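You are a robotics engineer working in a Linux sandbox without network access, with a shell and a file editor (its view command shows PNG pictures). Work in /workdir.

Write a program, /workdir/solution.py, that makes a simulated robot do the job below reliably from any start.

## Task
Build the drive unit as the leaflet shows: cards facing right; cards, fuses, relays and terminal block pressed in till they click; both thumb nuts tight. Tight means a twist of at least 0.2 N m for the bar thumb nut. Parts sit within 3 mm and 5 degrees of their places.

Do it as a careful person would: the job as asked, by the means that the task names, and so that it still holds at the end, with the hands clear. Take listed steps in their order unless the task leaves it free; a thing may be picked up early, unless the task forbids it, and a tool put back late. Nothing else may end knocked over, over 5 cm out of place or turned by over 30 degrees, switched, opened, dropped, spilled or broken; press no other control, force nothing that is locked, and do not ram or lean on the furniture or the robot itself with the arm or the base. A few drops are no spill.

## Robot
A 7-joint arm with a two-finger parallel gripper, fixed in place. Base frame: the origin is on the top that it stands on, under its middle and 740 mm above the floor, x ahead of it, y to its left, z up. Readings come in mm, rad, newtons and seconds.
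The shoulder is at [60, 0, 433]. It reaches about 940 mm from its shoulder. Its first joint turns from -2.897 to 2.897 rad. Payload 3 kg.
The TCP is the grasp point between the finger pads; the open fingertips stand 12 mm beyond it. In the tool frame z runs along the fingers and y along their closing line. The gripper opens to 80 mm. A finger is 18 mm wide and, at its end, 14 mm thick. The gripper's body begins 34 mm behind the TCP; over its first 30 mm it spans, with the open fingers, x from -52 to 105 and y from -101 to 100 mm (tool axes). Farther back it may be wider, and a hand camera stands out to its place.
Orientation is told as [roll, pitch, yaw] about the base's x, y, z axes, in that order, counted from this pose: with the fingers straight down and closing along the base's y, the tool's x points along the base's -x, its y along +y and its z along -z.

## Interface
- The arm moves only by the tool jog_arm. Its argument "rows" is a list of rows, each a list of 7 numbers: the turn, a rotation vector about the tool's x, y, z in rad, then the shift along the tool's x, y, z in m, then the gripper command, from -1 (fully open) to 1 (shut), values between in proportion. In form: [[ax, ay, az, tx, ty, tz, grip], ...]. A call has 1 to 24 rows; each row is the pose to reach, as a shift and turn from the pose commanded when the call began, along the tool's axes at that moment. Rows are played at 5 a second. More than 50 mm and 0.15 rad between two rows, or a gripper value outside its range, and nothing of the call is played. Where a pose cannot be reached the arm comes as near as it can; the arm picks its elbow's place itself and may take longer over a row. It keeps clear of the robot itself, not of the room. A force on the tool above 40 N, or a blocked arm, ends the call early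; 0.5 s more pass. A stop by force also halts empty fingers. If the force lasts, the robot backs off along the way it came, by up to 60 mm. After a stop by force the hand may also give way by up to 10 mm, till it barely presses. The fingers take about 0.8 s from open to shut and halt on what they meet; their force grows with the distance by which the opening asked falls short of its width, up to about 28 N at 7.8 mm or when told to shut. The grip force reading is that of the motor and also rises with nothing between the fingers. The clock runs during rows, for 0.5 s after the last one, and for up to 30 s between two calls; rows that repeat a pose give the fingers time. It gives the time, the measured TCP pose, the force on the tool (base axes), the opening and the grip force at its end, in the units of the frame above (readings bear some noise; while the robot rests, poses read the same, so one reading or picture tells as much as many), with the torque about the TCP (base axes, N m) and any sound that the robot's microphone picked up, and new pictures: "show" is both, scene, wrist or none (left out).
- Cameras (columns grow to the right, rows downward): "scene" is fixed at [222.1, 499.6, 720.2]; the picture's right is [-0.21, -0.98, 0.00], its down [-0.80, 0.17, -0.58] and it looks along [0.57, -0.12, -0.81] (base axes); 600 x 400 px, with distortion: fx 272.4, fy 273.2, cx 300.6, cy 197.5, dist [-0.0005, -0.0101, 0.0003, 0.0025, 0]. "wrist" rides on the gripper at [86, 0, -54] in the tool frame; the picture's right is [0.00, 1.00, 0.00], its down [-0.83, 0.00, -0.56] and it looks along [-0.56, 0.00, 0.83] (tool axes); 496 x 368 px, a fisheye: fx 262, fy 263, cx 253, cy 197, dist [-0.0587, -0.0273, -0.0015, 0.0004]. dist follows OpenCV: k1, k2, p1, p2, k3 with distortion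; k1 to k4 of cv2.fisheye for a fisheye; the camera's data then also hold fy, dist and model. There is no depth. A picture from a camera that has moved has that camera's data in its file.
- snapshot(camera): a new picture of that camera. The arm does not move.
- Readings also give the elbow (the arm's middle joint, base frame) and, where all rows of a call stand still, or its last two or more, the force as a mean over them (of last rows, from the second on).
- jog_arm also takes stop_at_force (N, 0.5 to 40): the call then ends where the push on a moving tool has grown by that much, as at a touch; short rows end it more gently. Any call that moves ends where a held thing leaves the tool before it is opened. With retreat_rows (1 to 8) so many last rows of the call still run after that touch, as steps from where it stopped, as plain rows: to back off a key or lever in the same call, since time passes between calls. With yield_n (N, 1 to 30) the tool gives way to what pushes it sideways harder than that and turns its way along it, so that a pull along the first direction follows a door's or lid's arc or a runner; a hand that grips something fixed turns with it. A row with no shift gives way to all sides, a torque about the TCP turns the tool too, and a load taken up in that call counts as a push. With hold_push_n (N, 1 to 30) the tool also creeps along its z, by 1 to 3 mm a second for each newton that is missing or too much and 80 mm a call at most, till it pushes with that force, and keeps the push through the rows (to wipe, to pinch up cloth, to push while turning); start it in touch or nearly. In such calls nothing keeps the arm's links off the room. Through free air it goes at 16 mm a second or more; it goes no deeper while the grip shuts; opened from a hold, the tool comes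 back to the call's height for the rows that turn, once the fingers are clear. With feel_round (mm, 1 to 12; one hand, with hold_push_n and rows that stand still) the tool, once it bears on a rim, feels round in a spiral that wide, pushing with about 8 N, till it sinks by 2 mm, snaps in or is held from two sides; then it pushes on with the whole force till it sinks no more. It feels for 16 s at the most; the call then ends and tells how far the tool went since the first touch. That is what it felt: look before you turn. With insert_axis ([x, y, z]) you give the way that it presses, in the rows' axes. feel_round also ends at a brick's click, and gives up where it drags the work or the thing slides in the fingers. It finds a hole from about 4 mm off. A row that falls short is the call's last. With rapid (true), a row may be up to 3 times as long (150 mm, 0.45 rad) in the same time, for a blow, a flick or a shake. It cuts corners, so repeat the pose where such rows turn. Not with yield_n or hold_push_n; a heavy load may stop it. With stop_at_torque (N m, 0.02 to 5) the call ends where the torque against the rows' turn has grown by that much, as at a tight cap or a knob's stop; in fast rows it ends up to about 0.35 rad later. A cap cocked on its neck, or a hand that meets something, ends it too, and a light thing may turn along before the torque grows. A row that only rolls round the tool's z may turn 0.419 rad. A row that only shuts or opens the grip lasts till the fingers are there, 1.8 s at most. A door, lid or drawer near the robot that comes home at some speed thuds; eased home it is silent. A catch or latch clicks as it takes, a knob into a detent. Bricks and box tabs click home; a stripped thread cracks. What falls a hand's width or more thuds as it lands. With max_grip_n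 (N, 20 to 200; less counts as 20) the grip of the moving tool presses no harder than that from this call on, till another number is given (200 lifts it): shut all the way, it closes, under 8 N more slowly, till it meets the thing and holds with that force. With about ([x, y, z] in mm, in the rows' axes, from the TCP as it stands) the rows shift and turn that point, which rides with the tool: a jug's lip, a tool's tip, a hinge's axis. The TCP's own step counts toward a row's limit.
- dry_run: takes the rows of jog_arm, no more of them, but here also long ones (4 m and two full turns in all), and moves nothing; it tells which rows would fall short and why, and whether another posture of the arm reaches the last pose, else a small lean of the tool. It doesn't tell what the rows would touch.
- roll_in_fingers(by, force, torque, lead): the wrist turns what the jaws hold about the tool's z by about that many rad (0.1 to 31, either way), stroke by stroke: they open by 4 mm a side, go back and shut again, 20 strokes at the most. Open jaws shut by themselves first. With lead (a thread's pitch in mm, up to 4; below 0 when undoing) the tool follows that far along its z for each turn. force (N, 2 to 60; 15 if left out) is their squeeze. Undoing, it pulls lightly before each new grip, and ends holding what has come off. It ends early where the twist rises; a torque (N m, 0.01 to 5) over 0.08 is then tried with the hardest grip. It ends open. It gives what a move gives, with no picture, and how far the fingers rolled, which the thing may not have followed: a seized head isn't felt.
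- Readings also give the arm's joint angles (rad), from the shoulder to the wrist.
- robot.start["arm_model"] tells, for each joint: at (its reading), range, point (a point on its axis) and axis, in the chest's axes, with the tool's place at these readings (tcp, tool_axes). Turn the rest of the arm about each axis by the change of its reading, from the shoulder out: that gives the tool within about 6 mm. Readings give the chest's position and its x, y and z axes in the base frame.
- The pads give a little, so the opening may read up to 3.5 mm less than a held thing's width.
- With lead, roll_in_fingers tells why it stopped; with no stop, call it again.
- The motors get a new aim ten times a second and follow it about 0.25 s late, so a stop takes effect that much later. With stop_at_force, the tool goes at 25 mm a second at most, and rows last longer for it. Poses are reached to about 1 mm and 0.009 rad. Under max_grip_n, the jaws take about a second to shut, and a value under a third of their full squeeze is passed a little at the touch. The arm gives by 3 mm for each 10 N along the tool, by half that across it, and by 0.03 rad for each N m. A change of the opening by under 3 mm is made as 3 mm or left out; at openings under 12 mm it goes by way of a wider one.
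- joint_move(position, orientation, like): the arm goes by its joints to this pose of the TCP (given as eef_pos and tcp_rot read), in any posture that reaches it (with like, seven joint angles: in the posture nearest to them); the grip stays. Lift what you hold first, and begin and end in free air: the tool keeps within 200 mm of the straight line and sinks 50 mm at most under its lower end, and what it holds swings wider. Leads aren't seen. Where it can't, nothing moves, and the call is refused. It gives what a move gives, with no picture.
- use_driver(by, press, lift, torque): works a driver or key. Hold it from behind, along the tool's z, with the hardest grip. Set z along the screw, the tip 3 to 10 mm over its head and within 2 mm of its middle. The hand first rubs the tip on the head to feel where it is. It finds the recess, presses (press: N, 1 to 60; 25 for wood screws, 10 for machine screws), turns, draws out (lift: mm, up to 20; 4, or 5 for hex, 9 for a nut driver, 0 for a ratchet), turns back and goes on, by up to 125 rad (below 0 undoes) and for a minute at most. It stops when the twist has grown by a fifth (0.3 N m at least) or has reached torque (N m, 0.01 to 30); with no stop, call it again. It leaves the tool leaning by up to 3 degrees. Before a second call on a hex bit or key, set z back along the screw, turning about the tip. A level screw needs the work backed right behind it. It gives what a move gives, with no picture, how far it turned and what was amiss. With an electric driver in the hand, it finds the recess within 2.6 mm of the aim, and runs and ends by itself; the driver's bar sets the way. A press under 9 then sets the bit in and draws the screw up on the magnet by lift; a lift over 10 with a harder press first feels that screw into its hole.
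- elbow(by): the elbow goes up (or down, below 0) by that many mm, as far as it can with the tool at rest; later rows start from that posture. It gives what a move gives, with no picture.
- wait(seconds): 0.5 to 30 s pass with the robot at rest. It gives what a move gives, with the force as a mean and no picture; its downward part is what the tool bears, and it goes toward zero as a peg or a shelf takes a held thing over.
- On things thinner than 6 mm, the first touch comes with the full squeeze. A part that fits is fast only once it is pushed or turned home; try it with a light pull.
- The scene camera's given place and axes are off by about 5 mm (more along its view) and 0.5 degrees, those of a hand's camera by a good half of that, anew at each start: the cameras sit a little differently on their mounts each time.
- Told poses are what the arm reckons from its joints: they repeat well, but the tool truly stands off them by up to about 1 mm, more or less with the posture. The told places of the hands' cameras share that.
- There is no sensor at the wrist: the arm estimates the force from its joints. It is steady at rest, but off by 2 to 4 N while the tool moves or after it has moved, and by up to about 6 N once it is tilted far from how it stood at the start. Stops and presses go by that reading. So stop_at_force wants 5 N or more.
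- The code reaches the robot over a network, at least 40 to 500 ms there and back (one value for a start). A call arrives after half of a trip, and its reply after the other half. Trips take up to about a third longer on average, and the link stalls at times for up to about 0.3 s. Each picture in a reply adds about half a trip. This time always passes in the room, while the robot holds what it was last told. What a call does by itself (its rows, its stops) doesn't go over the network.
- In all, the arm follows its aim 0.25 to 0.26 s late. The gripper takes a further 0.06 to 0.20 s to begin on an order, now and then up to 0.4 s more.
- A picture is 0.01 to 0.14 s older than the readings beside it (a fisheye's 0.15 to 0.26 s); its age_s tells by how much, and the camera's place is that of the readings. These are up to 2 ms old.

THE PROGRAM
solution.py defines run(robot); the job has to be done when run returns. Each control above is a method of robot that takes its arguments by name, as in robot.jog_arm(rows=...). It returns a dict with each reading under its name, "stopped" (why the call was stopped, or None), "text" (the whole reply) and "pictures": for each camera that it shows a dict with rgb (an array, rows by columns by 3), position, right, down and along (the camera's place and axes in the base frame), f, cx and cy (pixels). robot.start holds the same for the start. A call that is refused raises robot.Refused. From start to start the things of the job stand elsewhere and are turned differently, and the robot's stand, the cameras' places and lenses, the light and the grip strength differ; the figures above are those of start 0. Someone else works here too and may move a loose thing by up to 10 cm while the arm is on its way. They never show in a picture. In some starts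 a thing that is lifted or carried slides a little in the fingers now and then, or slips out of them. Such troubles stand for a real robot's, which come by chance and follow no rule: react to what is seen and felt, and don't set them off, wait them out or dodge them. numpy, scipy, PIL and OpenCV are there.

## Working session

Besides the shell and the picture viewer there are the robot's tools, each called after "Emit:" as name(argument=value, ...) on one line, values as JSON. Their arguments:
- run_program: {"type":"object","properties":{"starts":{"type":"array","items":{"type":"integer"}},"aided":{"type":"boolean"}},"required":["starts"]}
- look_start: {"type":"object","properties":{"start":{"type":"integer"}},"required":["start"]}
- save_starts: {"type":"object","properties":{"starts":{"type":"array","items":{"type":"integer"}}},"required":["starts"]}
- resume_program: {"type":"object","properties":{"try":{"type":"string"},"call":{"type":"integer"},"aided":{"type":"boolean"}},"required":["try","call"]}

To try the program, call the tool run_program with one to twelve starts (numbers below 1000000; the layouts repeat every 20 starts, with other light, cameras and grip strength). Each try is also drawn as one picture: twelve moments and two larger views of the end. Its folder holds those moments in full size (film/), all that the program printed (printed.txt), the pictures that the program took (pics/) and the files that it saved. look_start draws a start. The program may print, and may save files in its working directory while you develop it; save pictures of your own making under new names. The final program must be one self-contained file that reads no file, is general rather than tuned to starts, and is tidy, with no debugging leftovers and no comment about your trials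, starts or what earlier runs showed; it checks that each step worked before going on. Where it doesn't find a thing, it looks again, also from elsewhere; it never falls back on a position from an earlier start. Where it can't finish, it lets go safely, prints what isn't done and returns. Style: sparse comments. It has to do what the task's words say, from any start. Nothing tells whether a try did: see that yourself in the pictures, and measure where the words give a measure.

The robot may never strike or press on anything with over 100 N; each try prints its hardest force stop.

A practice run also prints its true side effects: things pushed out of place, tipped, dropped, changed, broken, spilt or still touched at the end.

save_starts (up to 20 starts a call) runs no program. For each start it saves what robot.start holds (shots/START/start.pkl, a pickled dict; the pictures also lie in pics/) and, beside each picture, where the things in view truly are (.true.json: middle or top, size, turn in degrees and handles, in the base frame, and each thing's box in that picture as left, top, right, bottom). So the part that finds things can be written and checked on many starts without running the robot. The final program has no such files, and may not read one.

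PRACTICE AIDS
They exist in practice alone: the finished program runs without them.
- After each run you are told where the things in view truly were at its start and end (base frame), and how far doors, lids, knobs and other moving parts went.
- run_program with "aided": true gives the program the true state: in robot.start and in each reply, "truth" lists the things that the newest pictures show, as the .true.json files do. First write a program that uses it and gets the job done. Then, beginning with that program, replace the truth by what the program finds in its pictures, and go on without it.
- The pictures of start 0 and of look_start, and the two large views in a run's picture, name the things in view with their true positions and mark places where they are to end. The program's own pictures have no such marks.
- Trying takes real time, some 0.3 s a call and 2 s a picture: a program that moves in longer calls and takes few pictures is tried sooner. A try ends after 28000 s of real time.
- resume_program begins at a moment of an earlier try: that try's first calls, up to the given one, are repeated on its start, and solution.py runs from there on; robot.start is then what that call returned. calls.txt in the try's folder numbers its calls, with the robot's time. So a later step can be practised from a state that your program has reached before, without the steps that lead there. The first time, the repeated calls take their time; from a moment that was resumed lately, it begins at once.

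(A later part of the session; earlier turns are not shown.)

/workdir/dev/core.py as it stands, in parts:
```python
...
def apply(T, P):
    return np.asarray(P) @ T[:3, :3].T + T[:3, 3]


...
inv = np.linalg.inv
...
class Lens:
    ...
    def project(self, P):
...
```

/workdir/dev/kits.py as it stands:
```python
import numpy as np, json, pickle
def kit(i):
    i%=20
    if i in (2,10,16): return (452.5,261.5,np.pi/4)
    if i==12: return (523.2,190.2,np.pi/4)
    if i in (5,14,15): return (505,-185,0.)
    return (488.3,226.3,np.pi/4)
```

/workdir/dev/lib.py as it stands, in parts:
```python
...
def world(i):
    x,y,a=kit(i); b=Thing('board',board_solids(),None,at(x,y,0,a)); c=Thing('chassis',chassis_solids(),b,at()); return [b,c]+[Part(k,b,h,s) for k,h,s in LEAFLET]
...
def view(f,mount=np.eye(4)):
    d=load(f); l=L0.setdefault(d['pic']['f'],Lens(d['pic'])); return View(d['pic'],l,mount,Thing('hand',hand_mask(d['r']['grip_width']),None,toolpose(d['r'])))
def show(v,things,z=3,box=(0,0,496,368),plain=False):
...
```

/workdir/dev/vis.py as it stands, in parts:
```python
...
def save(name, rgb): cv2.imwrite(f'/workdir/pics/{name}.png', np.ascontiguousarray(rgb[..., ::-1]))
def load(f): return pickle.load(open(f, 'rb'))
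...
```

```bash
cd /workdir && grep "GAIN\|DESC\|MOUNT" runs/013_start1/printed.txt;  sed -n '/=== part 13/,$p' runs/013_start1/printed.txt | grep -v "fetch.pick 1\|\.align 1" | cut -c1-420
```

```text
MOUNT [-0.47 -0.24 -2.53 -2.62  0.95  3.41] board [488.23 225.09  -0.02  -0.     0.     0.79]
GAIN 1 1 [0.7 0.5 0.5 0.6 0.6 0.9] [12.  4.  4.  6.  6.  9.]
GAIN 1 1 [0.4 0.4 0.5 1.  0.6 0.3] [ 2.  2. 10.  2.  2.  8.]
GAIN 1 1 [0.8 0.3 0.6 0.5 0.6 0.9] [6. 9. 9. 5. 9. 5.]
GAIN 1 1 [0.3 0.9 0.6 0.3 0.  0.6] [5. 9. 4. 4. 7. 4.]
GAIN 0.5 1 [0.7 0.8 0.7 0.4 0.3 0.3] [3. 2. 2. 2. 2. 2.]
GAIN 0.5 1 [0.3 0.4 0.2 0.4 0.8 0.6] [ 5.  6.  6. 10.  5.  6.]
GAIN 0.5 1 [0.5 0.3 0.3 0.8 0.8 0.2] [4. 4. 4. 5. 3. 3.]
GAIN 0.5 1 [0.8 0.4 0.2 0.4 0.3 0.5] [3. 3. 3. 7. 3. 3.]
GAIN 0.3 1 [0.7 0.3 0.5 0.5 0.5 0.7] [6. 3. 2. 2. 2. 2.]
GAIN 0.3 1 [0.5 0.6 0.6 0.1 0.1 0.1] [7. 7. 7. 4. 3. 3.]
GAIN 0.3 1 [0.2 0.1 0.3 0.3 0.3 0.3] [ 9. 10.  3.  3.  3.  3.]
GAIN 0.3 1 [0.2 0.5 0.7 0.7 0.2 0.2] [4. 4. 4. 4. 4. 4.]
GAIN 0.5 4 [0.8 0.7 0.8 0.7 1.  0.7] [2. 2. 2. 2. 2. 2.]
GAIN 0.5 4 [0.2 0.2 1.2 0.2 0.2 0.2] [ 5.  6. 11.  1.  1.  1.]
GAIN 0.5 4 [0.6 0.4 0.8 0.4 0.5 0.4] [7. 5. 5. 4. 6. 6.]
GAIN 0.5 4 [0.2 0.3 0.3 0.9 0.3 0.3] [4. 2. 2. 2. 2. 2.]
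DESC 1 [1.1 0.6 0.7 1.  1.3 1.1 0.3 1.  1.  0.7] [ 7.  7.  4.  5.  6. 10.  5.  8.  4.  5.]
DESC 1 [1.  1.1 0.4 0.8 0.9 0.5 0.2 0.4 0.5 1.2] [4. 5. 3. 6. 3. 5. 6. 5. 5. 4.]
DESC 0.5 [0.5 0.6 1.  0.8 0.3 0.5 0.2 0.7 0.4 0.3] [3. 3. 3. 3. 8. 6. 5. 5. 4. 5.]
DESC 0.5 [0.6 0.4 0.2 0.2 0.3 0.4 0.4 0.2 0.3 0.3] [7. 5. 5. 5. 8. 3. 1. 1. 1. 1.]
DESC 0.25 [1.  1.  0.2 0.3 0.5 0.4 0.6 0.3 0.1 0.2] [7. 6. 6. 3. 3. 3. 3. 3. 3. 4.]
DESC 0.25 [0.4 0.5 0.3 0.4 0.1 0.1 0.3 0.1 0.2 0.5] [4. 4. 5. 5. 5. 7. 4. 4. 5. 6.]
DESC 0 [0.8 0.7 1.  1.  1.1 0.9 0.7 0.8 1.  0.8] [4. 4. 4. 4. 4. 4. 4. 4. 4. 4.]
DESC 0 [0.2 0.3 0.1 0.1 0.2 0.2 0.2 0.2 0.1 0.2] [1. 4. 3. 3. 1. 1. 3. 3. 3. 3.]
=== part 13 clamp bar call 237 real 145s cpu 8s
238 278s fetch.choose_grasp 1 tcp [ -0.8 -20.2 190. ] F [ 0.8 -1.1 -1. ] w 32.2 
239 dry every row is in reach 0.3s
   grasp (array([0., 2., 0.]), array([-0. , -0.3, 13.5]), 22)
240 281s pick.go 9 tcp [   0.6 -124.    89.3] F [-0.4  0.2  0.2] w 32.2 q [ 0.2  0.6  0.   2.2  0.1  0.3 -0.6] 
241 282s look.look 1 tcp [   0.6 -124.    89.4] F [-0.4  0.2  0.2] w 32.2 
   fit clamp bar [-0.4  0.  -0.8 -3.5 -5.6 -0.1] 0.2s
   like clamp bar [ 1.36 75.74]
242 284s fetch.pick 4 tcp [  -0.6 -125.    50.4] F [ 1.2 -0.9 -0. ] w 32.2 
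243 285s look.look 1 tcp [  -0.7 -125.    50.6] F [ 1.2 -1.1 -0. ] w 32.2 
   fit clamp bar [ 0.2  0.2  0.6 -2.5  5.   0.4] 0.2s
   like clamp bar [ 1.43 65.35]
248 290s fetch.pick 2 tcp [  -0.5 -123.9   28.8] F [ 0.2 -0.6 -0.2] w 32.2 
255 298s fetch.pick 3 seat [  37.  -141.7  -56.5   -2.9    1.2    7.4] F [-0.1  0.1 -1. ] w 21.4 
256 301s align.go 10 seat [ 0.1 -0.2 47.8 -0.9  1.3 -4.6] F [-1.5 -0.2 -3.4] w 21.4 q [ 0.4  0.3  0.1  2.6  0.1  0.3 -0.3] 
257 302s insert.align 2 seat [ 0.4  0.6 31.1 -0.9  0.2  2.4] F [ 0.2 -1.9 -1.7] w 21.4 
258 303s look.look 1 seat [ 0.4  0.2 31.   1.1  1.3  2.4] F [ 0.1 -1.9 -2. ] w 21.4 
   fit chassis [ 0.   0.2  0.1 -0.1 -1.6  0.3] clamp bar [ 0.1 -1.4 -0.1 -4.4  7.4 -1.7] 0.9s
263 309s look.look 1 seat [ 0.7 -0.2 22.7 -0.2 -7.7  7.4] F [ 1.2 -1.2 -1.3] w 21.4 
   fit chassis [ 0.3 -0.1  0.2 -0.1 -1.   0.5] clamp bar [ 0.4 -1.5 -0.1 -2.5  9.6 -2. ] 1.0s
268 315s look.look 1 seat [-0.2 -0.2 21.8  1.8 -4.5  6.6] F [ 1.   0.  -2.6] w 21.4 
   fit chassis [-0.3 -0.1 -0.2  0.2 -0.3 -0.2] clamp bar [ 0.2 -1.5  0.  -1.5  7.4 -2.2] 0.9s
273 320s look.look 1 seat [ 0.5  0.1 22.6 -2.4  0.5 -2.4] F [ 0.4 -1.  -1.6] w 21.4 
   fit chassis [ 0.   0.1  0.3 -0.4 -0.1  0.1] clamp bar [ 0.  -1.5  0.1 -7.   9.2 -1.2] 0.7s
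278 326s insert.lower 1 seat [-0.   0.3 22.  -7.5  2.3 -1.6] F [ 1.3  0.3 -0.1] w 21.4 
279 327s insert.lower 1 seat [-0.2 -0.  20.3 -2.4 -4.7  7.5] F [ 0.6  0.1 -0.7] w 21.4 
280 328s insert.lower 1 seat [-0.6 -0.1 17.7  4.5  0.4 -1.4] F [ 0.8  0.3 -0.2] w 21.4 
281 329s insert.lower 1 seat [-0.   0.3 16.3  1.5  7.4 -1.5] F [ 0.8 -0.4  0.4] w 21.4 
282 330s insert.lower 1 seat [ 0.5  0.3 14.  -2.5 -4.7 -1.5] F [ 1.7  0.1 -0.6] w 21.4 
283 331s insert.lower 1 seat [-0.  -0.8  9.9 -2.5 -4.7 -1.5] F [ 1.8 -0.4 -1.9] w 21.4 
284 332s insert.lower 1 seat [ 0.1  0.5  7.8 -0.5  9.4 -1.5] F [ 0.9 -1.3 -1.3] w 21.4 
285 332s insert.lower 1 seat [ 0.1  0.1  6.3  5.6 -0.6  3.6] F [ 1.1 -2.2 -0.2] w 21.4 
286 333s insert.lower 1 seat [-0.3 -0.5  4.2 -1.4 -4.7  4.5] F [ 1.6 -1.4 -0.3] w 21.4 
287 334s insert.lower 1 seat [ 0.6  0.   2.5 -2.5 -4.6 -4.5] F [ 0.9 -1.1 -0.8] w 21.4 
288 335s insert.lower 1 seat [-0.5 -0.3 -0.  -0.5  9.3  3.5] F [ 0.1 -0.8 -1.4] w 21.4 
289 336s insert.lower 1 seat [ 0.2  0.4 -0.3  3.5  4.4 -2.4] F [-0.  -1.4  0.8] w 21.4 
290 337s insert.lower 1 seat [ 0.2  0.4 -0.4 -2.5 -4.6 -3.5] F [1.2 1.6 6. ] w 21.4 
291 338s insert.lower 1 seat [ 0.2  0.4 -0.4 -1.5 -6.6 -3.5] F [-1.2  2.5 12.2] w 21.4 
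292 339s insert.lower 1 seat [-0.   0.2 -0.4 -1.5 -6.6 -3.5] F [0.9 0.7 4. ] w 21.4 
293 341s insert.let_go 1 seat [-0.2  0.3 -0.4 -0.5 -7.6 -3.5] F [-0.1  0.4 -0.6] w 27.5 
294 343s insert.let_go 3 tcp [-37.8  19.3 128. ] F [ 0.6 -0.9 -1.6] w 27.5 
295 344s look.look 1 tcp [-37.7  19.3 127.8] F [ 0.6 -0.7 -1.6] w 27.5 
   fit clamp bar [ 0.1  0.5  0.3 -5.2 11.3  0.2] 0.3s
   like clamp bar [ 1.25 64.37]
296 346s withdraw.go 6 tcp [ -0.  -19.4 190.4] F [ 0.9  0.4 -1.1] w 27.5 q [ 0.4  0.3  0.   2.4 -0.   0.4 -0.3] 
=== part 14 thumb nut call 296 real 208s cpu 13s
   grasp None
297 349s fetch.choose_grasp 1 tcp [  0.  -19.5 190.4] F [ 0.8  0.3 -1.1] w 35.5 
298 dry every row is in reach 0.2s
   grasp (array([150.,   0.,  15.]), array([-1.3,  0.8, 16.8]), 25)
299 354s pick.go 24 tcp [300.8 -46.6  89. ] F [ 0.9  0.2 -0.7] w 35.5 q [ 0.3  1.2  0.4  1.2 -0.7  0.6 -2.4] 
300 356s pick.go 2 tcp [313.7 -46.5  83. ] F [ 2.4  0.4 -0.7] w 35.5 q [ 0.3  1.3  0.4  1.1 -0.7  0.7 -2.5] 
301 356s look.look 1 tcp [313.7 -46.4  83.1] F [ 2.3  0.3 -0.6] w 35.5 
   fit thumb nut [-0.2 -0.3 -0.2  3.8 -4.7 35.1] 0.1s
   like thumb nut [  1.2  102.82]
302 359s fetch.pick 4 tcp [313.8 -46.6  45.2] F [ 1.9 -0.2 -0.4] w 35.5 
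303 360s look.look 1 tcp [313.8 -46.6  45. ] F [ 1.8 -0.3 -0.5] w 35.5 
   fit thumb nut [-0.2  0.6 -0.5 -3.5 -8.7 12.4] 0.1s
   like thumb nut [ 0.48 95.71]
306 363s fetch.pick 2 tcp [312.7 -46.3  22. ] F [ 0.6 -0.1  0.9] w 35.5 
310 368s fetch.pick 3 seat [447.8 -65.4 -74.4   3.4 -12.   47.1] F [ 1.9 -0.8 -0.8] w 25.3 
311 370s align.go 4 seat [447.9 -65.2 -61.1   0.    0.1   1.7] F [ 2.3  0.1 -0.9] w 25.3 q [ 0.3  1.3  0.4  1.  -0.7  0.6 -2.5] 
312 371s set_down.align 2 seat [448.2 -65.1 -77.1   1.    1.8  -9.3] F [1.1 0.1 0.1] w 25.3 
313 372s look.look 1 seat [448.  -65.1 -77.    1.    1.8  -9.3] F [ 1.1 -0.1  0.5] w 25.3 
   fit kit board [ 0.4  0.   0.8  1.7  2.7 -0.8] thumb nut [-0.2 -1.1  0.3  0.8 -8.6 -2.3] 0.5s
318 377s look.look 1 seat [448.  -65.7 -86.3  -4.3  -3.5   0.5] F [0.4 0.9 0.4] w 25.3 
   fit kit board [ 0.2  0.2  1.2  0.8  2.8 -0.1] thumb nut [-0.3 -1.3  0.1  1.4 -6.1 -0.8] 0.4s
323 383s look.look 1 seat [447.4 -65.5 -86.3   2.5   2.5  -0.1] F [ 1.4 -0.3  0.9] w 25.3 
   fit kit board [-0.1 -0.   0.8  0.9  2.2 -0.2] thumb nut [-0.2 -1.   0.3  2.3 -7.2 -0.3] 0.4s
328 388s set_down.lower 1 seat [448.2 -65.7 -86.7   2.6  -0.8  -7.4] F [ 2.1  0.5 -0.2] w 25.3 
329 389s set_down.lower 1 seat [447.7 -64.8 -89.2  -1.    4.7   1.1] F [ 0.9 -0.6 -0.4] w 25.3 
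330 390s set_down.lower 1 seat [448.2 -65.8 -89.9  -1.    4.7   1.1] F [ 1.8 -0.1 -0.7] w 25.3 
331 391s set_down.lower 1 seat [447.7 -64.9 -92.8   2.5  -0.8   1.6] F [ 1.6 -0.9 -1.2] w 25.3 
332 392s set_down.lower 1 seat [448.  -65.3 -93.8  -1.5   3.8  -6.9] F [ 1.1 -1.1  1.2] w 25.3 
333 393s set_down.lower 1 seat [448.5 -65.4 -93.8  -2.7  -0.1   2.3] F [-0.2  0.5  5.1] w 25.3 
334 394s set_down.lower 1 seat [448.9 -65.7 -94.   -3.1  -1.    0.3] F [-1.5 -0.2  9. ] w 25.3 
335 394s set_down.lower 1 seat [448.9 -65.7 -94.   -3.7  -1.8   1.3] F [ 2.  -1.1  4.7] w 25.3 
336 396s set_down.let_go 1 seat [448.8 -65.6 -94.1  -5.3  -0.9   0.8] F [ 0.9 -0.6 -0.1] w 31.2 
337 398s set_down.let_go 3 tcp [313.  -45.9  44.9] F [ 0.1 -0.6 -0.3] w 31.2 
   grasp None
338 400s fetch.choose_grasp 1 tcp [313.8 -46.2  45.1] F [ 0.1  0.1 -1.5] w 35.2 
339 dry every row is in reach 0.4s
   grasp (array([150.,   0.,  15.]), array([-1.3,  0.8, 16.8]), 25)
340 402s pick.go 4 tcp [313.3 -46.1  83.6] F [ 0.8 -0.3  2. ] w 35.2 q [ 0.3  1.3  0.4  1.1 -0.7  0.7 -2.5] 
341 403s look.look 1 tcp [313.3 -46.   83.5] F [ 0.8 -0.3  1.8] w 35.2 
   fit thumb nut [ 1.1 -0.6 -0.1  3.1 -3.4 28.5] 0.1s
   like thumb nut [  1.22 103.25]
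342 406s fetch.pick 4 tcp [314.3 -47.   45.1] F [0.6 0.4 2.3] w 35.2 
343 407s look.look 1 tcp [314.1 -47.   45.2] F [0.8 0.4 2.2] w 35.2 
   fit thumb nut [ -0.8   0.3  -1.   -4.3 -10.5 -37.5] 0.1s
   like thumb nut [ 0.51 95.77]
348 412s fetch.pick 2 tcp [313.5 -46.4  22.2] F [-0.1  0.2  0.8] w 35.2 
355 420s fetch.pick 3 seat [448.1 -65.6 -74.8   0.  -11.4  -8.8] F [-0.1 -0.4 -0.9] w 25.3 
356 422s align.go 4 seat [448.4 -65.5 -60.2   1.8   1.4   0.9] F [ 2.1  0.8 -1.2] w 25.3 q [ 0.3  1.3  0.4  1.  -0.7  0.7 -2.5] 
357 423s set_down.align 2 seat [448.2 -65.5 -78.    1.8   1.4   0.9] F [1.2 0.8 0.4] w 25.3 
358 424s look.look 1 seat [448.2 -65.7 -77.8   1.8   1.4   0.9] F [1.2 0.8 0.5] w 25.3 
   fit kit board [-0.2  0.2  0.2  0.2  1.8 -0.4] thumb nut [-0.3 -1.   0.3 -4.7 -3.8 -1.1] 0.5s
363 429s look.look 1 seat [448.6 -65.7 -86.6  -0.4  -3.5  -1.3] F [0.6 1.1 0.6] w 25.3 
   fit kit board [ 0.   0.2  0.5  0.8  1.3 -0.4] thumb nut [-0.5 -1.2  0.6 -7.  -8.  -2.5] 0.6s
368 435s set_down.lower 1 seat [447.8 -65.1 -86.4  -0.8   3.5  -1.2] F [1.8 0.4 0. ] w 25.3 
369 436s set_down.lower 1 seat [447.8 -65.  -88.7  -0.8   3.5  -1.2] F [ 1.6 -0.8  0.1] w 25.3 
370 436s set_down.lower 1 seat [448.3 -65.9 -90.4   6.    7.6  -2.2] F [ 1.1 -1.1  0.4] w 25.3 
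371 437s set_down.lower 1 seat [447.8 -64.9 -91.7  -1.8   1.7  -1.2] F [ 2.3 -0.2  0.8] w 25.3 
372 438s set_down.lower 1 seat [448.6 -66.  -93.4  -1.8   1.7  -3.2] F [ 2.5 -0.5  2.7] w 25.3 
373 439s set_down.lower 1 seat [448.4 -65.8 -93.4   3.1  -1.1   7.3] F [ 3.2 -2.8  6.6] w 25.3 
374 440s set_down.lower 1 seat [448.4 -65.7 -93.4   1.5  -0.2   6.8] F [ 2.2 -1.8  8. ] w 25.3 
375 441s set_down.lower 1 seat [448.4 -65.7 -93.4   1.5  -0.2   6.8] F [ 3.7 -2.   6.4] w 25.3 
376 443s set_down.let_go 1 seat [448.2 -65.2 -93.4   1.5  -0.2   6.8] F [ 2.5 -1.8  1.6] w 31.2 
377 445s set_down.let_go 3 tcp [312.8 -44.7  45.1] F [0.9 0.5 0.3] w 31.2 
   grasp None
378 447s fetch.choose_grasp 1 tcp [312.8 -44.4  44.9] F [0.9 0.5 0.3] w 35.2 
379 dry every row is in reach 0.2s
   grasp (array([150.,   0.,  15.]), array([-1.3,  0.8, 16.8]), 25)
380 449s pick.go 4 tcp [313.6 -46.9  84. ] F [ 1.2 -0.2  0.9] w 35.2 q [ 0.3  1.3  0.4  1.  -0.7  0.7 -2.5] 
381 450s look.look 1 tcp [313.6 -47.   83.9] F [ 1.3 -0.1  1. ] w 35.2 
   fit thumb nut [  0.7  -0.4  -0.3  -0.7  -4.4 -65.2] 0.2s
   like thumb nut [  1.27 102.79]
382 453s fetch.pick 4 tcp [313.8 -46.4  45. ] F [ 1.6  0.3 -1.9] w 35.2 
383 454s look.look 1 tcp [313.7 -46.4  45. ] F [ 1.6  0.3 -1.8] w 35.2 
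   fit thumb nut [ -0.3   0.2  -0.5  -5.3  -7.1 118.2] 0.2s
   like thumb nut [ 0.81 96.31]
384 455s fetch.pick 2 tcp [313.7 -46.8  38. ] F [ 1.7 -1.7 -1.3] w 35.2 
388 460s fetch.pick 2 tcp [313.7 -45.5  22. ] F [-0.9  1.1  0.5] w 35.2 
395 467s fetch.pick 3 seat [448.  -64.5 -75.1  -7.4  -9.9  50.9] F [ 1.4  0.3 -0.3] w 25.0 
396 469s align.go 4 seat [447.9 -66.1 -61.1   0.   -1.3  -5.5] F [ 0.   0.8 -1.1] w 25.0 q [ 0.3  1.4  0.4  1.  -0.7  0.7 -2.5] 
397 470s set_down.align 2 seat [448.  -65.4 -76.9  -0.9  -0.8   3.2] F [ 0.1 -0.2  0.1] w 25.0 
398 471s look.look 1 seat [448.  -65.4 -77.3  -4.3   6.9   2.5] F [ 0.2 -0.6  0. ] w 25.0 
   fit kit board [-0.1 -0.2 -0.1  0.8  0.2  0.5] thumb nut [ -0.6  -1.2   0.8  -7.7 -10.4  -2.1] 0.4s
402 475s look.look 1 seat [448.  -65.4 -86.2   0.8   2.4   1.1] F [ 0.2 -1.2  0.4] w 25.0 
   fit kit board [ 0.4  0.2  0.4 -0.9  1.6 -0.2] thumb nut [ -0.1  -0.8   0.5  -5.7 -13.8  -0.5] 0.4s
403 477s set_down.lower 1 seat [448.1 -65.2 -86.5   3.7  -2.5   2.9] F [ 0.2 -1.1  0.5] w 25.0 
404 478s set_down.lower 1 seat [447.8 -65.9 -88.4   1.1   2.5  -5.3] F [ 1.2 -1.1 -0.1] w 25.0 
405 479s set_down.lower 1 seat [447.5 -64.6 -90.3   1.1   2.5  -3.3] F [ 2.  -0.7 -1.4] w 25.0 
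406 480s set_down.lower 1 seat [448.2 -65.3 -93.    1.    2.5   2.7] F [ 2.1  0.1 -1. ] w 25.0 
407 481s set_down.lower 1 seat [448.6 -65.5 -93.2   1.    2.5   2.7] F [1.5 0.4 2.2] w 25.0 
408 482s set_down.lower 1 seat [448.7 -65.4 -93.2   0.3  -2.8  -4.8] F [ 3.8 -0.7  4.8] w 25.0 
409 482s set_down.lower 1 seat [448.7 -65.4 -93.3  -0.2  -3.7  -4.8] F [0.7 0.1 8.8] w 25.0 
410 483s set_down.lower 1 seat [448.7 -65.4 -93.3   0.3  -2.8  -4.8] F [ 3.6 -0.7  5. ] w 25.0 
411 485s set_down.let_go 1 seat [448.4 -65.5 -93.4  -1.4  -1.9  -5.3] F [ 2.6 -0.6  0.2] w 31.0 
412 487s set_down.let_go 3 tcp [313.9 -45.8  45.2] F [1.3 0.3 0.1] w 31.0 
thumb nut: no grasp was found
413 488s install.recover 1 tcp [313.8 -45.7  45.1] F [1.2 0.2 0.2] w 31.0 
414 489s install.recover 1 tcp [313.8 -45.7  45. ] F [1.2 0.2 0.3] w 37.0 
415 491s install.recover 4 tcp [313.7 -46.1  75.3] F [ 0.2 -0.4 -1.4] w 37.0 
   grasp None
416 493s fetch.choose_grasp 1 tcp [313.7 -46.   75.1] F [ 0.2 -0.2 -1.3] w 33.9 
417 dry every row is in reach 0.1s
   grasp (array([150.,   0.,  15.]), array([-1.3,  0.8, 16.8]), 25)
418 495s pick.go 3 tcp [312.9 -46.4  84.1] F [ 0.4 -0.1  0.2] w 33.9 q [ 0.3  1.3  0.4  1.  -0.6  0.7 -2.5] 
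419 496s look.look 1 tcp [312.9 -46.3  84. ] F [ 0.4 -0.1  0.2] w 33.9 
   fit thumb nut [ 0.6 -0.7 -0.2 -1.1 -4.3 46. ] 0.1s
   like thumb nut [  1.25 103.11]
420 498s fetch.pick 4 tcp [314.1 -47.   45. ] F [-0.1 -0.8  0.7] w 33.9 
421 499s look.look 1 tcp [314.  -46.9  45.1] F [-0.1 -0.8  0.5] w 33.9 
   fit thumb nut [ -0.6   0.1  -0.5  -4.3 -11.9  62.9] 0.1s
   like thumb nut [ 0.41 96.12]
426 505s fetch.pick 2 tcp [312.8 -46.4  22.3] F [ 1.4 -0.6  1.2] w 33.9 
433 512s fetch.pick 3 seat [447.5 -65.7 -74.1  -7.7 -11.9 101.6] F [-0.9  0.9 -0.2] w 24.6 
434 514s align.go 5 seat [447.8 -64.8 -61.6   5.8   4.9   1.4] F [ 0.9 -0.1 -0.6] w 24.6 q [ 0.3  1.4  0.4  1.  -0.6  0.7 -2.6] 
435 515s set_down.align 2 seat [448.2 -66.3 -77.2  -3.   -0.4   2.1] F [ 0.7 -0.3  0. ] w 24.6 
436 516s look.look 1 seat [448.1 -66.3 -77.2  -3.   -0.4   2.1] F [ 0.8 -0.4 -0.2] w 24.6 
   fit kit board [-0.4 -0.   0.   0.4 -0.6 -0.1] thumb nut [-0.4 -0.8  0.9 -4.9 -9.3 -2.8] 0.5s
441 522s look.look 1 seat [448.  -64.6 -87.3  -2.6   8.5  -1.5] F [ 0.9  1.1 -0.2] w 24.6 
   fit kit board [ 0.2 -0.2  0.3  0.6  0.9 -0.1] thumb nut [ -0.2  -1.3   0.4  -6.7 -17.2  -0.3] 0.4s
446 527s set_down.lower 1 seat [448.3 -65.4 -86.5  -2.3   0.4   0.6] F [ 0.1  0.2 -0.1] w 24.6 
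447 528s set_down.lower 1 seat [447.8 -64.9 -88.7  -4.    1.4   0.1] F [ 1.8  0.6 -0.3] w 24.6 
448 529s set_down.lower 1 seat [447.8 -65.8 -90.7   5.4   4.    0.8] F [1.6 0.6 0.3] w 24.6 
449 530s set_down.lower 1 seat [448.3 -64.9 -92.7   3.7   5.    2.3] F [ 0.7 -0.7 -0.4] w 24.6 
< truncated lines 195-388 >
...5.3 -91.4  -5.4   0.8   1.6] F [ 0.5 -1.5 -1.2] w 24.8 stops so far: 1, the hardest at 40 N
694 815s set_down.lower 1 seat [447.5 -65.6 -92.6   3.4   3.8   1.7] F [ 1.  -1.3  0.8] w 24.8 stops so far: 1, the hardest at 40 N
695 816s set_down.lower 1 seat [449.1 -65.8 -92.6   3.6   1.9  -7.3] F [-0.4 -1.7  4.7] w 24.8 stops so far: 1, the hardest at 40 N
696 817s set_down.lower 1 seat [449.3 -65.8 -92.6   3.6  -1.1  -7.3] F [-0.4 -0.7  7.6] w 24.8 stops so far: 1, the hardest at 40 N
697 818s set_down.lower 1 seat [449.  -65.8 -92.6   3.6   0.9  -7.3] F [ 1.7 -1.5  4.1] w 24.8 stops so far: 1, the hardest at 40 N
698 819s set_down.let_go 1 seat [448.6 -65.8 -95.1  -2.2   6.9  -8.7] F [ 1.6 -1.2  0.1] w 30.7 stops so far: 1, the hardest at 40 N
699 821s set_down.let_go 3 tcp [313.3 -46.6  46.8] F [ 1.  -1.1  1.2] w 30.7 stops so far: 1, the hardest at 40 N
   grasp None
700 823s fetch.choose_grasp 1 tcp [313.5 -46.8  46.3] F [ 1.2 -1.1  1.3] w 34.7 stops so far: 1, the hardest at 40 N
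701 dry every row is in reach 0.2s
   grasp (array([180.,   0.,  15.]), array([-1.6,  0. , 16.8]), 25)
702 825s pick.go 4 tcp [311.8 -47.6  83.3] F [ 1.8 -1.3 -0.5] w 34.7 q [ 0.2  1.3  0.5  1.  -0.6  0.7 -3.2] stops so far: 1, the hardest at 40 N
703 826s look.look 1 tcp [311.7 -47.7  83.1] F [ 1.6 -1.3 -0.6] w 34.7 stops so far: 1, the hardest at 40 N
   fit thumb nut [  0.9  -0.5  -0.2   1.6  -5.1 -93.7] 0.1s
   like thumb nut [  1.41 101.96]
704 829s fetch.pick 4 tcp [314.3 -47.2  45. ] F [ 0.6 -0.9  0.9] w 34.7 stops so far: 1, the hardest at 40 N
705 830s look.look 1 tcp [314.1 -47.5  45.4] F [ 0.6 -0.2  1.3] w 34.7 stops so far: 1, the hardest at 40 N
   fit thumb nut [ -0.2  -0.3  -0.3  -2.3 -20.5 164.5] 0.2s
   like thumb nut [ 0.82 94.18]
706 831s fetch.pick 2 tcp [313.1 -49.1  38.1] F [ 0.7 -0.4  0.9] w 34.7 stops so far: 1, the hardest at 40 N
710 835s fetch.pick 2 tcp [313.2 -48.5  24. ] F [ 1.2 -0.2  1.7] w 34.7 stops so far: 1, the hardest at 40 N
717 843s fetch.pick 3 seat [448.  -65.6 -73.8  -1.  -21.6  70.4] F [ 2.5 -0.6  0.6] w 25.1 stops so far: 1, the hardest at 40 N
718 844s align.go 4 seat [448.2 -65.6 -60.8  -3.2   1.6  -0.3] F [ 1.8  0.2 -0.9] w 25.1 q [ 0.3  1.4  0.5  1.  -0.6  0.7 -3.2] stops so far: 1, the hardest at 40 N
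719 846s set_down.align 2 seat [448.2 -65.2 -77.8  -3.2   3.6  -2.2] F [-0.1  0.4  0.6] w 25.1 stops so far: 1, the hardest at 40 N
720 846s look.look 1 seat [448.3 -65.1 -77.5  -3.2   3.6  -0.2] F [-0.4  0.2  0.6] w 25.1 stops so far: 1, the hardest at 40 N
   fit kit board [ 0.4 -0.1  0.2  2.1  0.2 -0.8] thumb nut [  0.5  -1.1   0.4   8.4 -19.8  -2.4] 0.4s
725 852s look.look 1 seat [447.8 -64.4 -85.9   3.    2.6  -1.8] F [ 0.3 -1.7 -0.7] w 25.1 stops so far: 1, the hardest at 40 N
   fit kit board [-0.2  0.  -0.2 -0.7  0.1  1. ] thumb nut [  0.7  -0.8   0.7   2.7 -15.3  -0. ] 0.3s
730 857s look.look 1 seat [447.7 -64.7 -86.7  -0.9   5.1  -4.1] F [ 1.5 -0.9  1. ] w 25.1 stops so far: 1, the hardest at 40 N
   fit kit board [-0.1  0.1  0.   0.3  0.  -0.8] thumb nut [  0.7  -1.1   0.6   4.6 -18.2  -3.7] 0.3s
735 862s set_down.lower 1 seat [448.4 -65.4 -86.5   1.4   2.1   2.3] F [-0.1  0.8  0.4] w 25.1 stops so far: 1, the hardest at 40 N
736 863s set_down.lower 1 seat [448.  -64.6 -88.8  -0.6   2.1   1.8] F [ 0.5 -0.1 -0.7] w 25.1 stops so far: 1, the hardest at 40 N
737 864s set_down.lower 1 seat [448.  -65.4 -90.4   1.4   2.1   2.3] F [ 0.9 -0.1 -0.3] w 25.1 stops so far: 1, the hardest at 40 N
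738 865s set_down.lower 1 seat [448.1 -65.6 -92.8   1.6   2.1  -5.7] F [ 0.8 -0.6  0.6] w 25.1 stops so far: 1, the hardest at 40 N
739 866s set_down.lower 1 seat [448.2 -65.9 -92.8  -2.5   4.1  -0.7] F [-0.5 -0.4  3.3] w 25.1 stops so far: 1, the hardest at 40 N
740 867s set_down.lower 1 seat [448.5 -65.9 -92.9  -4.4   2.1  -1.2] F [-1.2 -1.   5.1] w 25.1 stops so far: 1, the hardest at 40 N
741 868s set_down.lower 1 seat [448.5 -65.7 -92.9  -4.4  -2.9  -1.2] F [ 0.3 -1.1  7.7] w 25.1 stops so far: 1, the hardest at 40 N
742 869s set_down.lower 1 seat [448.5 -65.7 -92.9  -4.4  -1.9  -1.2] F [ 1.7 -1.6  5.9] w 25.1 stops so far: 1, the hardest at 40 N
743 871s set_down.let_go 1 seat [448.2 -65.5 -93.   -4.4  -1.9  -1.2] F [ 0.6 -0.5  0.1] w 31.0 stops so far: 1, the hardest at 40 N
744 872s set_down.let_go 3 tcp [311.4 -46.   44.1] F [2.5 0.4 1. ] w 31.0 stops so far: 1, the hardest at 40 N
thumb nut: no grasp was found
745 873s install.recover 1 tcp [311.4 -46.   44. ] F [2.5 0.6 0.9] w 31.0 stops so far: 1, the hardest at 40 N
746 874s install.recover 1 tcp [311.4 -46.   44. ] F [2.5 0.5 0.8] w 37.1 stops so far: 1, the hardest at 40 N
747 876s install.recover 4 tcp [310.8 -46.2  73.9] F [1.5 0.3 0.5] w 37.1 stops so far: 1, the hardest at 40 N
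   grasp None
748 879s fetch.choose_grasp 1 tcp [310.8 -45.9  73.6] F [1.5 0.3 0.6] w 34.1 stops so far: 1, the hardest at 40 N
749 dry every row is in reach 0.3s
   grasp (array([180.,   0.,  15.]), array([-1.6,  0. , 16.8]), 25)
750 880s pick.go 3 tcp [312.1 -47.3  83.9] F [ 0.2 -0.4  0.7] w 34.1 q [ 0.2  1.3  0.5  1.  -0.6  0.7 -3.1] stops so far: 1, the hardest at 40 N
751 881s look.look 1 tcp [312.  -47.4  83.8] F [ 0.2 -0.4  0.8] w 34.1 stops so far: 1, the hardest at 40 N
   fit thumb nut [  0.1  -0.2  -0.3   5.1  -6.9 -99.9] 0.2s
   like thumb nut [  1.51 101.67]
752 884s fetch.pick 4 tcp [313.1 -47.6  44.8] F [ 1.8 -0.   0.7] w 34.1 stops so far: 1, the hardest at 40 N
753 885s look.look 1 tcp [313.  -47.5  45.1] F [1.8 0.1 0.5] w 34.1 stops so far: 1, the hardest at 40 N
   fit thumb nut [ -0.6  -0.1  -0.4   3.1 -14.7  -9.2] 0.2s
   like thumb nut [ 0.65 93.64]
755 887s fetch.pick 2 tcp [313.1 -46.9  22.5] F [ 1.1 -1.7 -0.4] w 34.1 stops so far: 1, the hardest at 40 N
762 895s fetch.pick 3 seat [ 446.7  -65.5  -74.9    3.2  -18.5 -108.8] F [1.9 0.6 0.4] w 24.6 stops so far: 1, the hardest at 40 N
763 897s align.go 5 seat [447.7 -65.1 -60.7   4.9   2.4  -4.1] F [ 0.3 -1.3  0.2] w 24.6 q [ 0.2  1.4  0.5  1.  -0.6  0.7 -3.2] stops so far: 1, the hardest at 40 N
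764 898s set_down.align 2 seat [448.2 -65.7 -77.3  -1.2   0.4   4.4] F [ 1.8 -0.4 -0.5] w 24.6 stops so far: 1, the hardest at 40 N
765 899s look.look 1 seat [448.3 -65.6 -77.   -1.2   0.4   6.4] F [ 1.7 -0.6 -0.4] w 24.6 stops so far: 1, the hardest at 40 N
   fit kit board [-0.1 -0.1 -0.1 -0.6 -0.4 -0. ] thumb nut [  0.7  -0.9   0.3   9.4 -20.8   0. ] 0.3s
770 904s look.look 1 seat [448.4 -65.7 -86.8   0.    3.    4.3] F [1.5 1.3 0.5] w 24.6 stops so far: 1, the hardest at 40 N
   fit kit board [ 0.2 -0.1  0.   1.3 -0.   0.3] thumb nut [  0.7  -1.1   0.3   1.5 -12.3  -1.9] 0.4s
773 908s set_down.lower 1 seat [447.8 -65.3 -86.1   2.4   7.6   4. ] F [1.3 0.4 0.6] w 24.6 stops so far: 1, the hardest at 40 N
774 909s set_down.lower 1 seat [447.7 -65.1 -88.8   5.5   2.6  -4.2] F [ 2.  -1.2  0.7] w 24.6 stops so far: 1, the hardest at 40 N
775 910s set_down.lower 1 seat [448.1 -64.7 -90.6  -2.5  -0.5   5.8] F [ 2.  -1.1  0.6] w 24.6 stops so far: 1, the hardest at 40 N
776 911s set_down.lower 1 seat [448.6 -65.6 -91.9  -2.3  -0.4  -3.2] F [1.2 0.3 0.1] w 24.6 stops so far: 1, the hardest at 40 N
777 912s set_down.lower 1 seat [448.5 -65.1 -93.2   2.5   6.6  -3. ] F [ 0.9 -0.6  1.9] w 24.6 stops so far: 1, the hardest at 40 N
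778 913s set_down.lower 1 seat [448.  -65.2 -93.4  -1.3   4.6  -3.9] F [1.5 0.1 4.9] w 24.6 stops so far: 1, the hardest at 40 N
779 914s set_down.lower 1 seat [448.1 -65.3 -93.5  -1.3  -0.4  -3.9] F [-0.7  1.1  8.6] w 24.6 stops so far: 1, the hardest at 40 N
780 915s set_down.lower 1 seat [448.  -65.6 -93.7  -1.3   0.6  -4.9] F [2.4 0.4 4.9] w 24.6 stops so far: 1, the hardest at 40 N
781 916s set_down.let_go 1 seat [447.6 -65.5 -93.8  -1.3   0.6  -4.9] F [ 1.1  0.1 -0.2] w 30.7 stops so far: 1, the hardest at 40 N
782 918s set_down.let_go 3 tcp [311.3 -46.9  45.8] F [ 1.7 -0.9  0.7] w 30.7 stops so far: 1, the hardest at 40 N
   grasp None
783 920s fetch.choose_grasp 1 tcp [311.2 -47.   45.7] F [ 1.9 -0.8  0.5] w 34.7 stops so far: 1, the hardest at 40 N
784 dry every row is in reach 0.2s
   grasp (array([180.,   0.,  15.]), array([-1.6,  0. , 16.8]), 25)
785 922s pick.go 4 tcp [312.4 -47.1  82.9] F [ 0.7 -0.4  1.1] w 34.7 q [ 0.2  1.3  0.5  1.  -0.6  0.7 -3.2] stops so far: 1, the hardest at 40 N
786 923s look.look 1 tcp [312.3 -47.   82.9] F [ 0.8 -0.5  1.2] w 34.7 stops so far: 1, the hardest at 40 N
   fit thumb nut [ 0.3  0.2 -0.1  1.2 -6.4  8.1] 0.1s
   like thumb nut [  1.43 101.3 ]
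787 926s fetch.pick 4 tcp [313.4 -47.1  45.9] F [ 0.4 -1.1 -0.6] w 34.7 stops so far: 1, the hardest at 40 N
788 926s look.look 1 tcp [313.2 -46.8  45.6] F [ 0.2 -0.6 -0.8] w 34.7 stops so far: 1, the hardest at 40 N
   fit thumb nut [ -0.6  -0.2  -0.6   3.2 -16.2 -54.5] 0.1s
   like thumb nut [ 1.09 94.12]
792 931s fetch.pick 2 tcp [312.6 -46.6  23.5] F [ 2.  -0.  -0.9] w 34.7 stops so far: 1, the hardest at 40 N
799 938s fetch.pick 3 seat [447.6 -66.  -73.7  -0.3 -19.4 -45.6] F [ 0.4 -0.7 -0.4] w 24.6 stops so far: 1, the hardest at 40 N
800 940s align.go 4 seat [447.7 -64.7 -61.    4.9   7.5   2. ] F [ 1.  -1.   1.2] w 24.6 q [ 0.3  1.4  0.5  1.  -0.6  0.7 -3.2] stops so far: 1, the hardest at 40 N
801 941s set_down.align 2 seat [448.1 -66.1 -77.5  -2.8   3.5   0.9] F [ 0.9 -1.3 -1.6] w 24.6 stops so far: 1, the hardest at 40 N
802 942s look.look 1 seat [448.2 -66.1 -77.2  -2.8   3.5   0.9] F [ 1.  -1.3 -1.6] w 24.6 stops so far: 1, the hardest at 40 N
   fit kit board [-0.   0.   0.1  0.2  0.6 -0.5] thumb nut [  0.6  -1.1   0.3   4.8 -23.9  -1.3] 0.3s
807 947s look.look 1 seat [446.8 -65.3 -86.5  -4.1   7.   -1.3] F [ 2.  -0.1 -0.4] w 24.6 stops so far: 1, the hardest at 40 N
   fit kit board [-0.1  0.1 -0.3 -1.2 -0.5  0.8] thumb nut [  0.9  -0.8   0.6   4.1 -20.6  -2.1] 0.4s
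812 952s look.look 1 seat [448.5 -65.7 -86.    1.2   1.8  -1.7] F [1.6 0.2 1.1] w 24.6 stops so far: 1, the hardest at 40 N
   fit kit board [ 0.2  0.1 -0.1 -0.1 -0.1 -0.3] thumb nut [  0.7  -0.9   0.5   2.7 -16.1  -3.2] 0.3s
817 958s set_down.lower 1 seat [447.7 -65.  -86.7   4.6   9.4   5.7] F [ 2.  -0.3  0.1] w 24.6 stops so far: 1, the hardest at 40 N
818 958s set_down.lower 1 seat [448.  -65.8 -89.    1.9  -2.6  -4. ] F [ 2.3 -1.8 -1.1] w 24.6 stops so far: 1, the hardest at 40 N
819 959s set_down.lower 1 seat [448.5 -64.6 -91.   -2.    6.4  -3. ] F [ 1.8 -0.4  0.7] w 24.6 stops so far: 1, the hardest at 40 N
820 960s set_down.lower 1 seat [447.3 -65.5 -92.9  -2.    6.4  -5. ] F [ 3.  -0.2  0.8] w 24.6 stops so far: 1, the hardest at 40 N
821 961s set_down.lower 1 seat [448.8 -65.5 -93.1   1.8  -5.6   5. ] F [ 2.7 -1.   3.9] w 24.6 stops so far: 1, the hardest at 40 N
822 962s set_down.lower 1 seat [448.8 -65.5 -93.1  -1.1   1.4  -0.7] F [ 1.  -0.4  6.9] w 24.6 stops so far: 1, the hardest at 40 N
823 963s set_down.lower 1 seat [449.  -65.7 -93.1  -1.1   1.4   0.3] F [ 0.  -0.2  8.5] w 24.6 stops so far: 1, the hardest at 40 N
824 964s set_down.lower 1 seat [448.7 -65.4 -93.1  -2.    1.4  -1. ] F [ 2.7 -1.   4.9] w 24.6 stops so far: 1, the hardest at 40 N
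825 966s set_down.let_go 1 seat [448.5 -65.5 -93.1  -1.1   3.4   1.3] F [ 2.7 -1.6  0.5] w 30.7 stops so far: 1, the hardest at 40 N
826 968s set_down.let_go 3 tcp [311.4 -46.2  44.5] F [ 0.9 -0.9 -0.3] w 30.7 stops so far: 1, the hardest at 40 N
   grasp None
827 970s fetch.choose_grasp 1 tcp [311.6 -46.   44.6] F [ 1.1 -0.9 -0.2] w 34.7 stops so far: 1, the hardest at 40 N
828 dry every row is in reach 0.2s
   grasp (array([180.,   0.,  15.]), array([-1.6,  0. , 16.8]), 25)
829 972s pick.go 4 tcp [313.3 -47.5  83.5] F [ 1.  -0.4 -0.3] w 34.7 q [ 0.2  1.3  0.5  1.  -0.6  0.7 -3.2] stops so far: 1, the hardest at 40 N
830 973s look.look 1 tcp [313.3 -47.6  83.6] F [ 0.9 -0.4 -0.2] w 34.7 stops so far: 1, the hardest at 40 N
   fit thumb nut [ 0.4 -0.5 -0.1  0.7 -6.5  3.2] 0.2s
   like thumb nut [  1.43 101.33]
831 975s fetch.pick 4 tcp [313.6 -48.   45.7] F [ 1.4 -0.9 -1.4] w 34.7 stops so far: 1, the hardest at 40 N
832 976s look.look 1 tcp [313.1 -47.9  45.5] F [ 0.9 -1.1 -1.6] w 34.7 stops so far: 1, the hardest at 40 N
   fit thumb nut [  0.    0.2  -0.5   2.4 -15.9  57.6] 0.1s
   like thumb nut [ 1.03 94.13]
837 982s fetch.pick 2 tcp [314.  -47.8  22.9] F [ 1.5 -1.4  0.3] w 34.7 stops so far: 1, the hardest at 40 N
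844 990s fetch.pick 3 seat [448.2 -65.7 -74.5   8.3 -19.4  57.8] F [ 0.1 -0.3  0.6] w 24.6 stops so far: 1, the hardest at 40 N
845 992s align.go 4 seat [448.1 -65.1 -60.8  -0.8   4.5   3.2] F [ 1.4 -0.7  1.4] w 24.6 q [ 0.3  1.4  0.5  1.  -0.6  0.7 -3.2] stops so far: 1, the hardest at 40 N
846 993s set_down.align 2 seat [447.9 -65.4 -77.4  -0.7   4.5   1.2] F [ 0.3 -1.3  0.7] w 24.6 stops so far: 1, the hardest at 40 N
847 994s look.look 1 seat [447.8 -65.5 -77.7  -0.8   4.5   3.2] F [ 0.3 -1.4  0.7] w 24.6 stops so far: 1, the hardest at 40 N
   fit kit board [-0.1 -0.5  0.1  0.5 -0.5  0.4] thumb nut [  0.4  -1.    0.9   7.4 -22.2  -0.1] 0.4s
852 999s look.look 1 seat [447.9 -65.4 -87.    2.2   2.8  -0.3] F [ 1.9  0.8 -0.6] w 24.6 stops so far: 1, the hardest at 40 N
   fit kit board [-0.1  0.3 -0.  -0.6 -0.1  0.2] thumb nut [  0.6  -0.9   1.4   2.8 -22.   -4.3] 0.3s
854 1001s set_down.lower 1 seat [448.1 -65.5 -86.5   0.2   3.2  -4.1] F [ 1.9  1.  -0.6] w 24.6 stops so far: 1, the hardest at 40 N
855 1002s set_down.lower 1 seat [447.8 -64.6 -88.3   0.2   4.2  -4.1] F [ 2.7  0.3 -0.2] w 24.6 stops so far: 1, the hardest at 40 N
856 1003s set_down.lower 1 seat [447.6 -66.1 -90.2  -2.    3.1   4.4] F [ 2.3  0.1 -0.7] w 24.6 stops so far: 1, the hardest at 40 N
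857 1004s set_down.lower 1 seat [448.2 -65.6 -91.8   0.2   3.2  -4.1] F [ 1.8 -0.5 -0.4] w 24.6 stops so far: 1, the hardest at 40 N
858 1005s set_down.lower 1 seat [448.7 -65.5 -92.5  -0.    1.2   4.9] F [ 1.7 -0.7  3.2] w 24.6 stops so far: 1, the hardest at 40 N
859 1006s set_down.lower 1 seat [448.5 -65.3 -92.5   7.    1.2  -3.4] F [ 1.7 -0.4  5.6] w 24.6 stops so far: 1, the hardest at 40 N
860 1007s set_down.lower 1 seat [448.6 -65.4 -92.5   1.1   3.2  -3.9] F [0.3 0.3 9.2] w 24.6 stops so far: 1, the hardest at 40 N
861 1008s set_down.lower 1 seat [448.4 -65.2 -92.5   1.1   4.2  -3.9] F [ 2.8 -0.5  5.3] w 24.6 stops so far: 1, the hardest at 40 N
862 1010s set_down.let_go 1 seat [448.2 -65.2 -92.5   1.1   4.2  -3.9] F [ 2.5 -0.6  1. ] w 30.7 stops so far: 1, the hardest at 40 N
863 1012s set_down.let_go 3 tcp [311.4 -46.1  44.6] F [ 1.6 -0.4  0.3] w 30.7 stops so far: 1, the hardest at 40 N
thumb nut: no grasp was found
864 1013s install.recover 1 tcp [311.5 -46.1  44.7] F [ 1.7 -0.3  0.3] w 30.7 stops so far: 1, the hardest at 40 N
865 1014s install.recover 1 tcp [311.5 -46.1  44.6] F [ 1.7 -0.4  0.3] w 36.6 stops so far: 1, the hardest at 40 N
866 1016s install.recover 3 tcp [311.2 -46.6  75.2] F [ 2.  -0.9  1.1] w 36.6 stops so far: 1, the hardest at 40 N
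Stopped: the thumb nut could not be fitted.
END real 759s cpu 48s
```

```bash
cd /workdir && grep -n -B7 -A4 "passed its limit" runs/013_start1/printed.txt | cut -c1-260 | head -16; cd dev; cat >> lib.py <<'EOF'
def rec(f):
    """view and things as the run believed them when the picture was taken"""
    d=load(f); st=d['state']; v=view(f,st['mount']); T=world(0)
    for t,(c,l) in zip(T,st['things']): t.carrier,t.local=(v.hand if c=='arm' else None if c is None else T[c]),l
    return v,T
def around(v,p,w=80,h=80):
    c=v.lens.project(apply(inv(v.camera)@p.pose,p.hull.mean(0))); c=np.clip(c,(w,h),(496-w,368-h)); return np.r_[c-(w,h),c+(w,h)].round()
EOF
cat > q6.py <<'EOF'
from lib import *
ims=[]
for n,k in ((258,15),(273,15),(303,16),(318,16)):
    v,T=rec(f'../runs/013_start1/v{n:04d}.pkl'); b=around(v,T[k],80,120)
    ims.append(np.vstack([show(v,T,3,b),show(v,T,3,b,True)]))
save('q6',np.hstack(ims))
EOF
python q6.py
```

```text
346-484 572s set_down.lower 1 seat [448.3 -65.5 -88.3   2.8  -2.1   0.2] F [ 0.9 -0.9 -0.5] w 24.8 
347-485 572s set_down.lower 1 seat [447.8 -64.6 -90.5  -3.3   4.9   0.1] F [ 1.6 -0.  -0.1] w 24.8 
348-486 574s set_down.lower 1 seat [448.  -65.2 -93.2  -1.5   6.1   0.3] F [ 2.1 -1.1 -1.9] w 24.8 
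349-487 574s set_down.lower 1 seat [448.3 -65.5 -93.5  -2.5   4.4   0.3] F [ 1.7 -1.8 -0.4] w 24.8 
350-488 576s set_down.lower 1 seat [448.7 -66.2 -93.9   9.   -1.1  -0.6] F [ 0.3 -1.6  5.1] w 24.6 
351-489 576s set_down.lower 1 seat [448.8 -66.2 -93.9   8.9  -3.3  -0.4] F [ 0.6 -1.   6.4] w 24.6 
352-490 577s set_down.lower 1 seat [448.5 -66.1 -93.9   8.9  -3.3  -0.4] F [ 2.9 -1.8  3.3] w 24.6 
353:491 578s set_down.let_go 1 seat [447.5 -65.1 -96.    8.   -2.8  -0.6] F [2.2 0.8 2.4] w 34.6 stops so far: 1, the hardest at 40 N|stopped in row 1: the force on the tool passed its limit at 40 N (the readings are from after the stop); the commanded pose is
354-thumb nut: the hand met something
355-492 580s install.recover 1 seat [447.4 -65.4 -96.    8.   -2.8  -0.6] F [ 1.9 -0.1  1.3] w 30.7 stops so far: 1, the hardest at 40 N
356-493 581s install.recover 1 tcp [313.7 -45.7  20.9] F [1.9 0.2 1.1] w 36.6 stops so far: 1, the hardest at 40 N
357-494 583s install.recover 4 tcp [313.8 -45.7  51.3] F [3.  0.1 0.1] w 36.6 stops so far: 1, the hardest at 40 N
```

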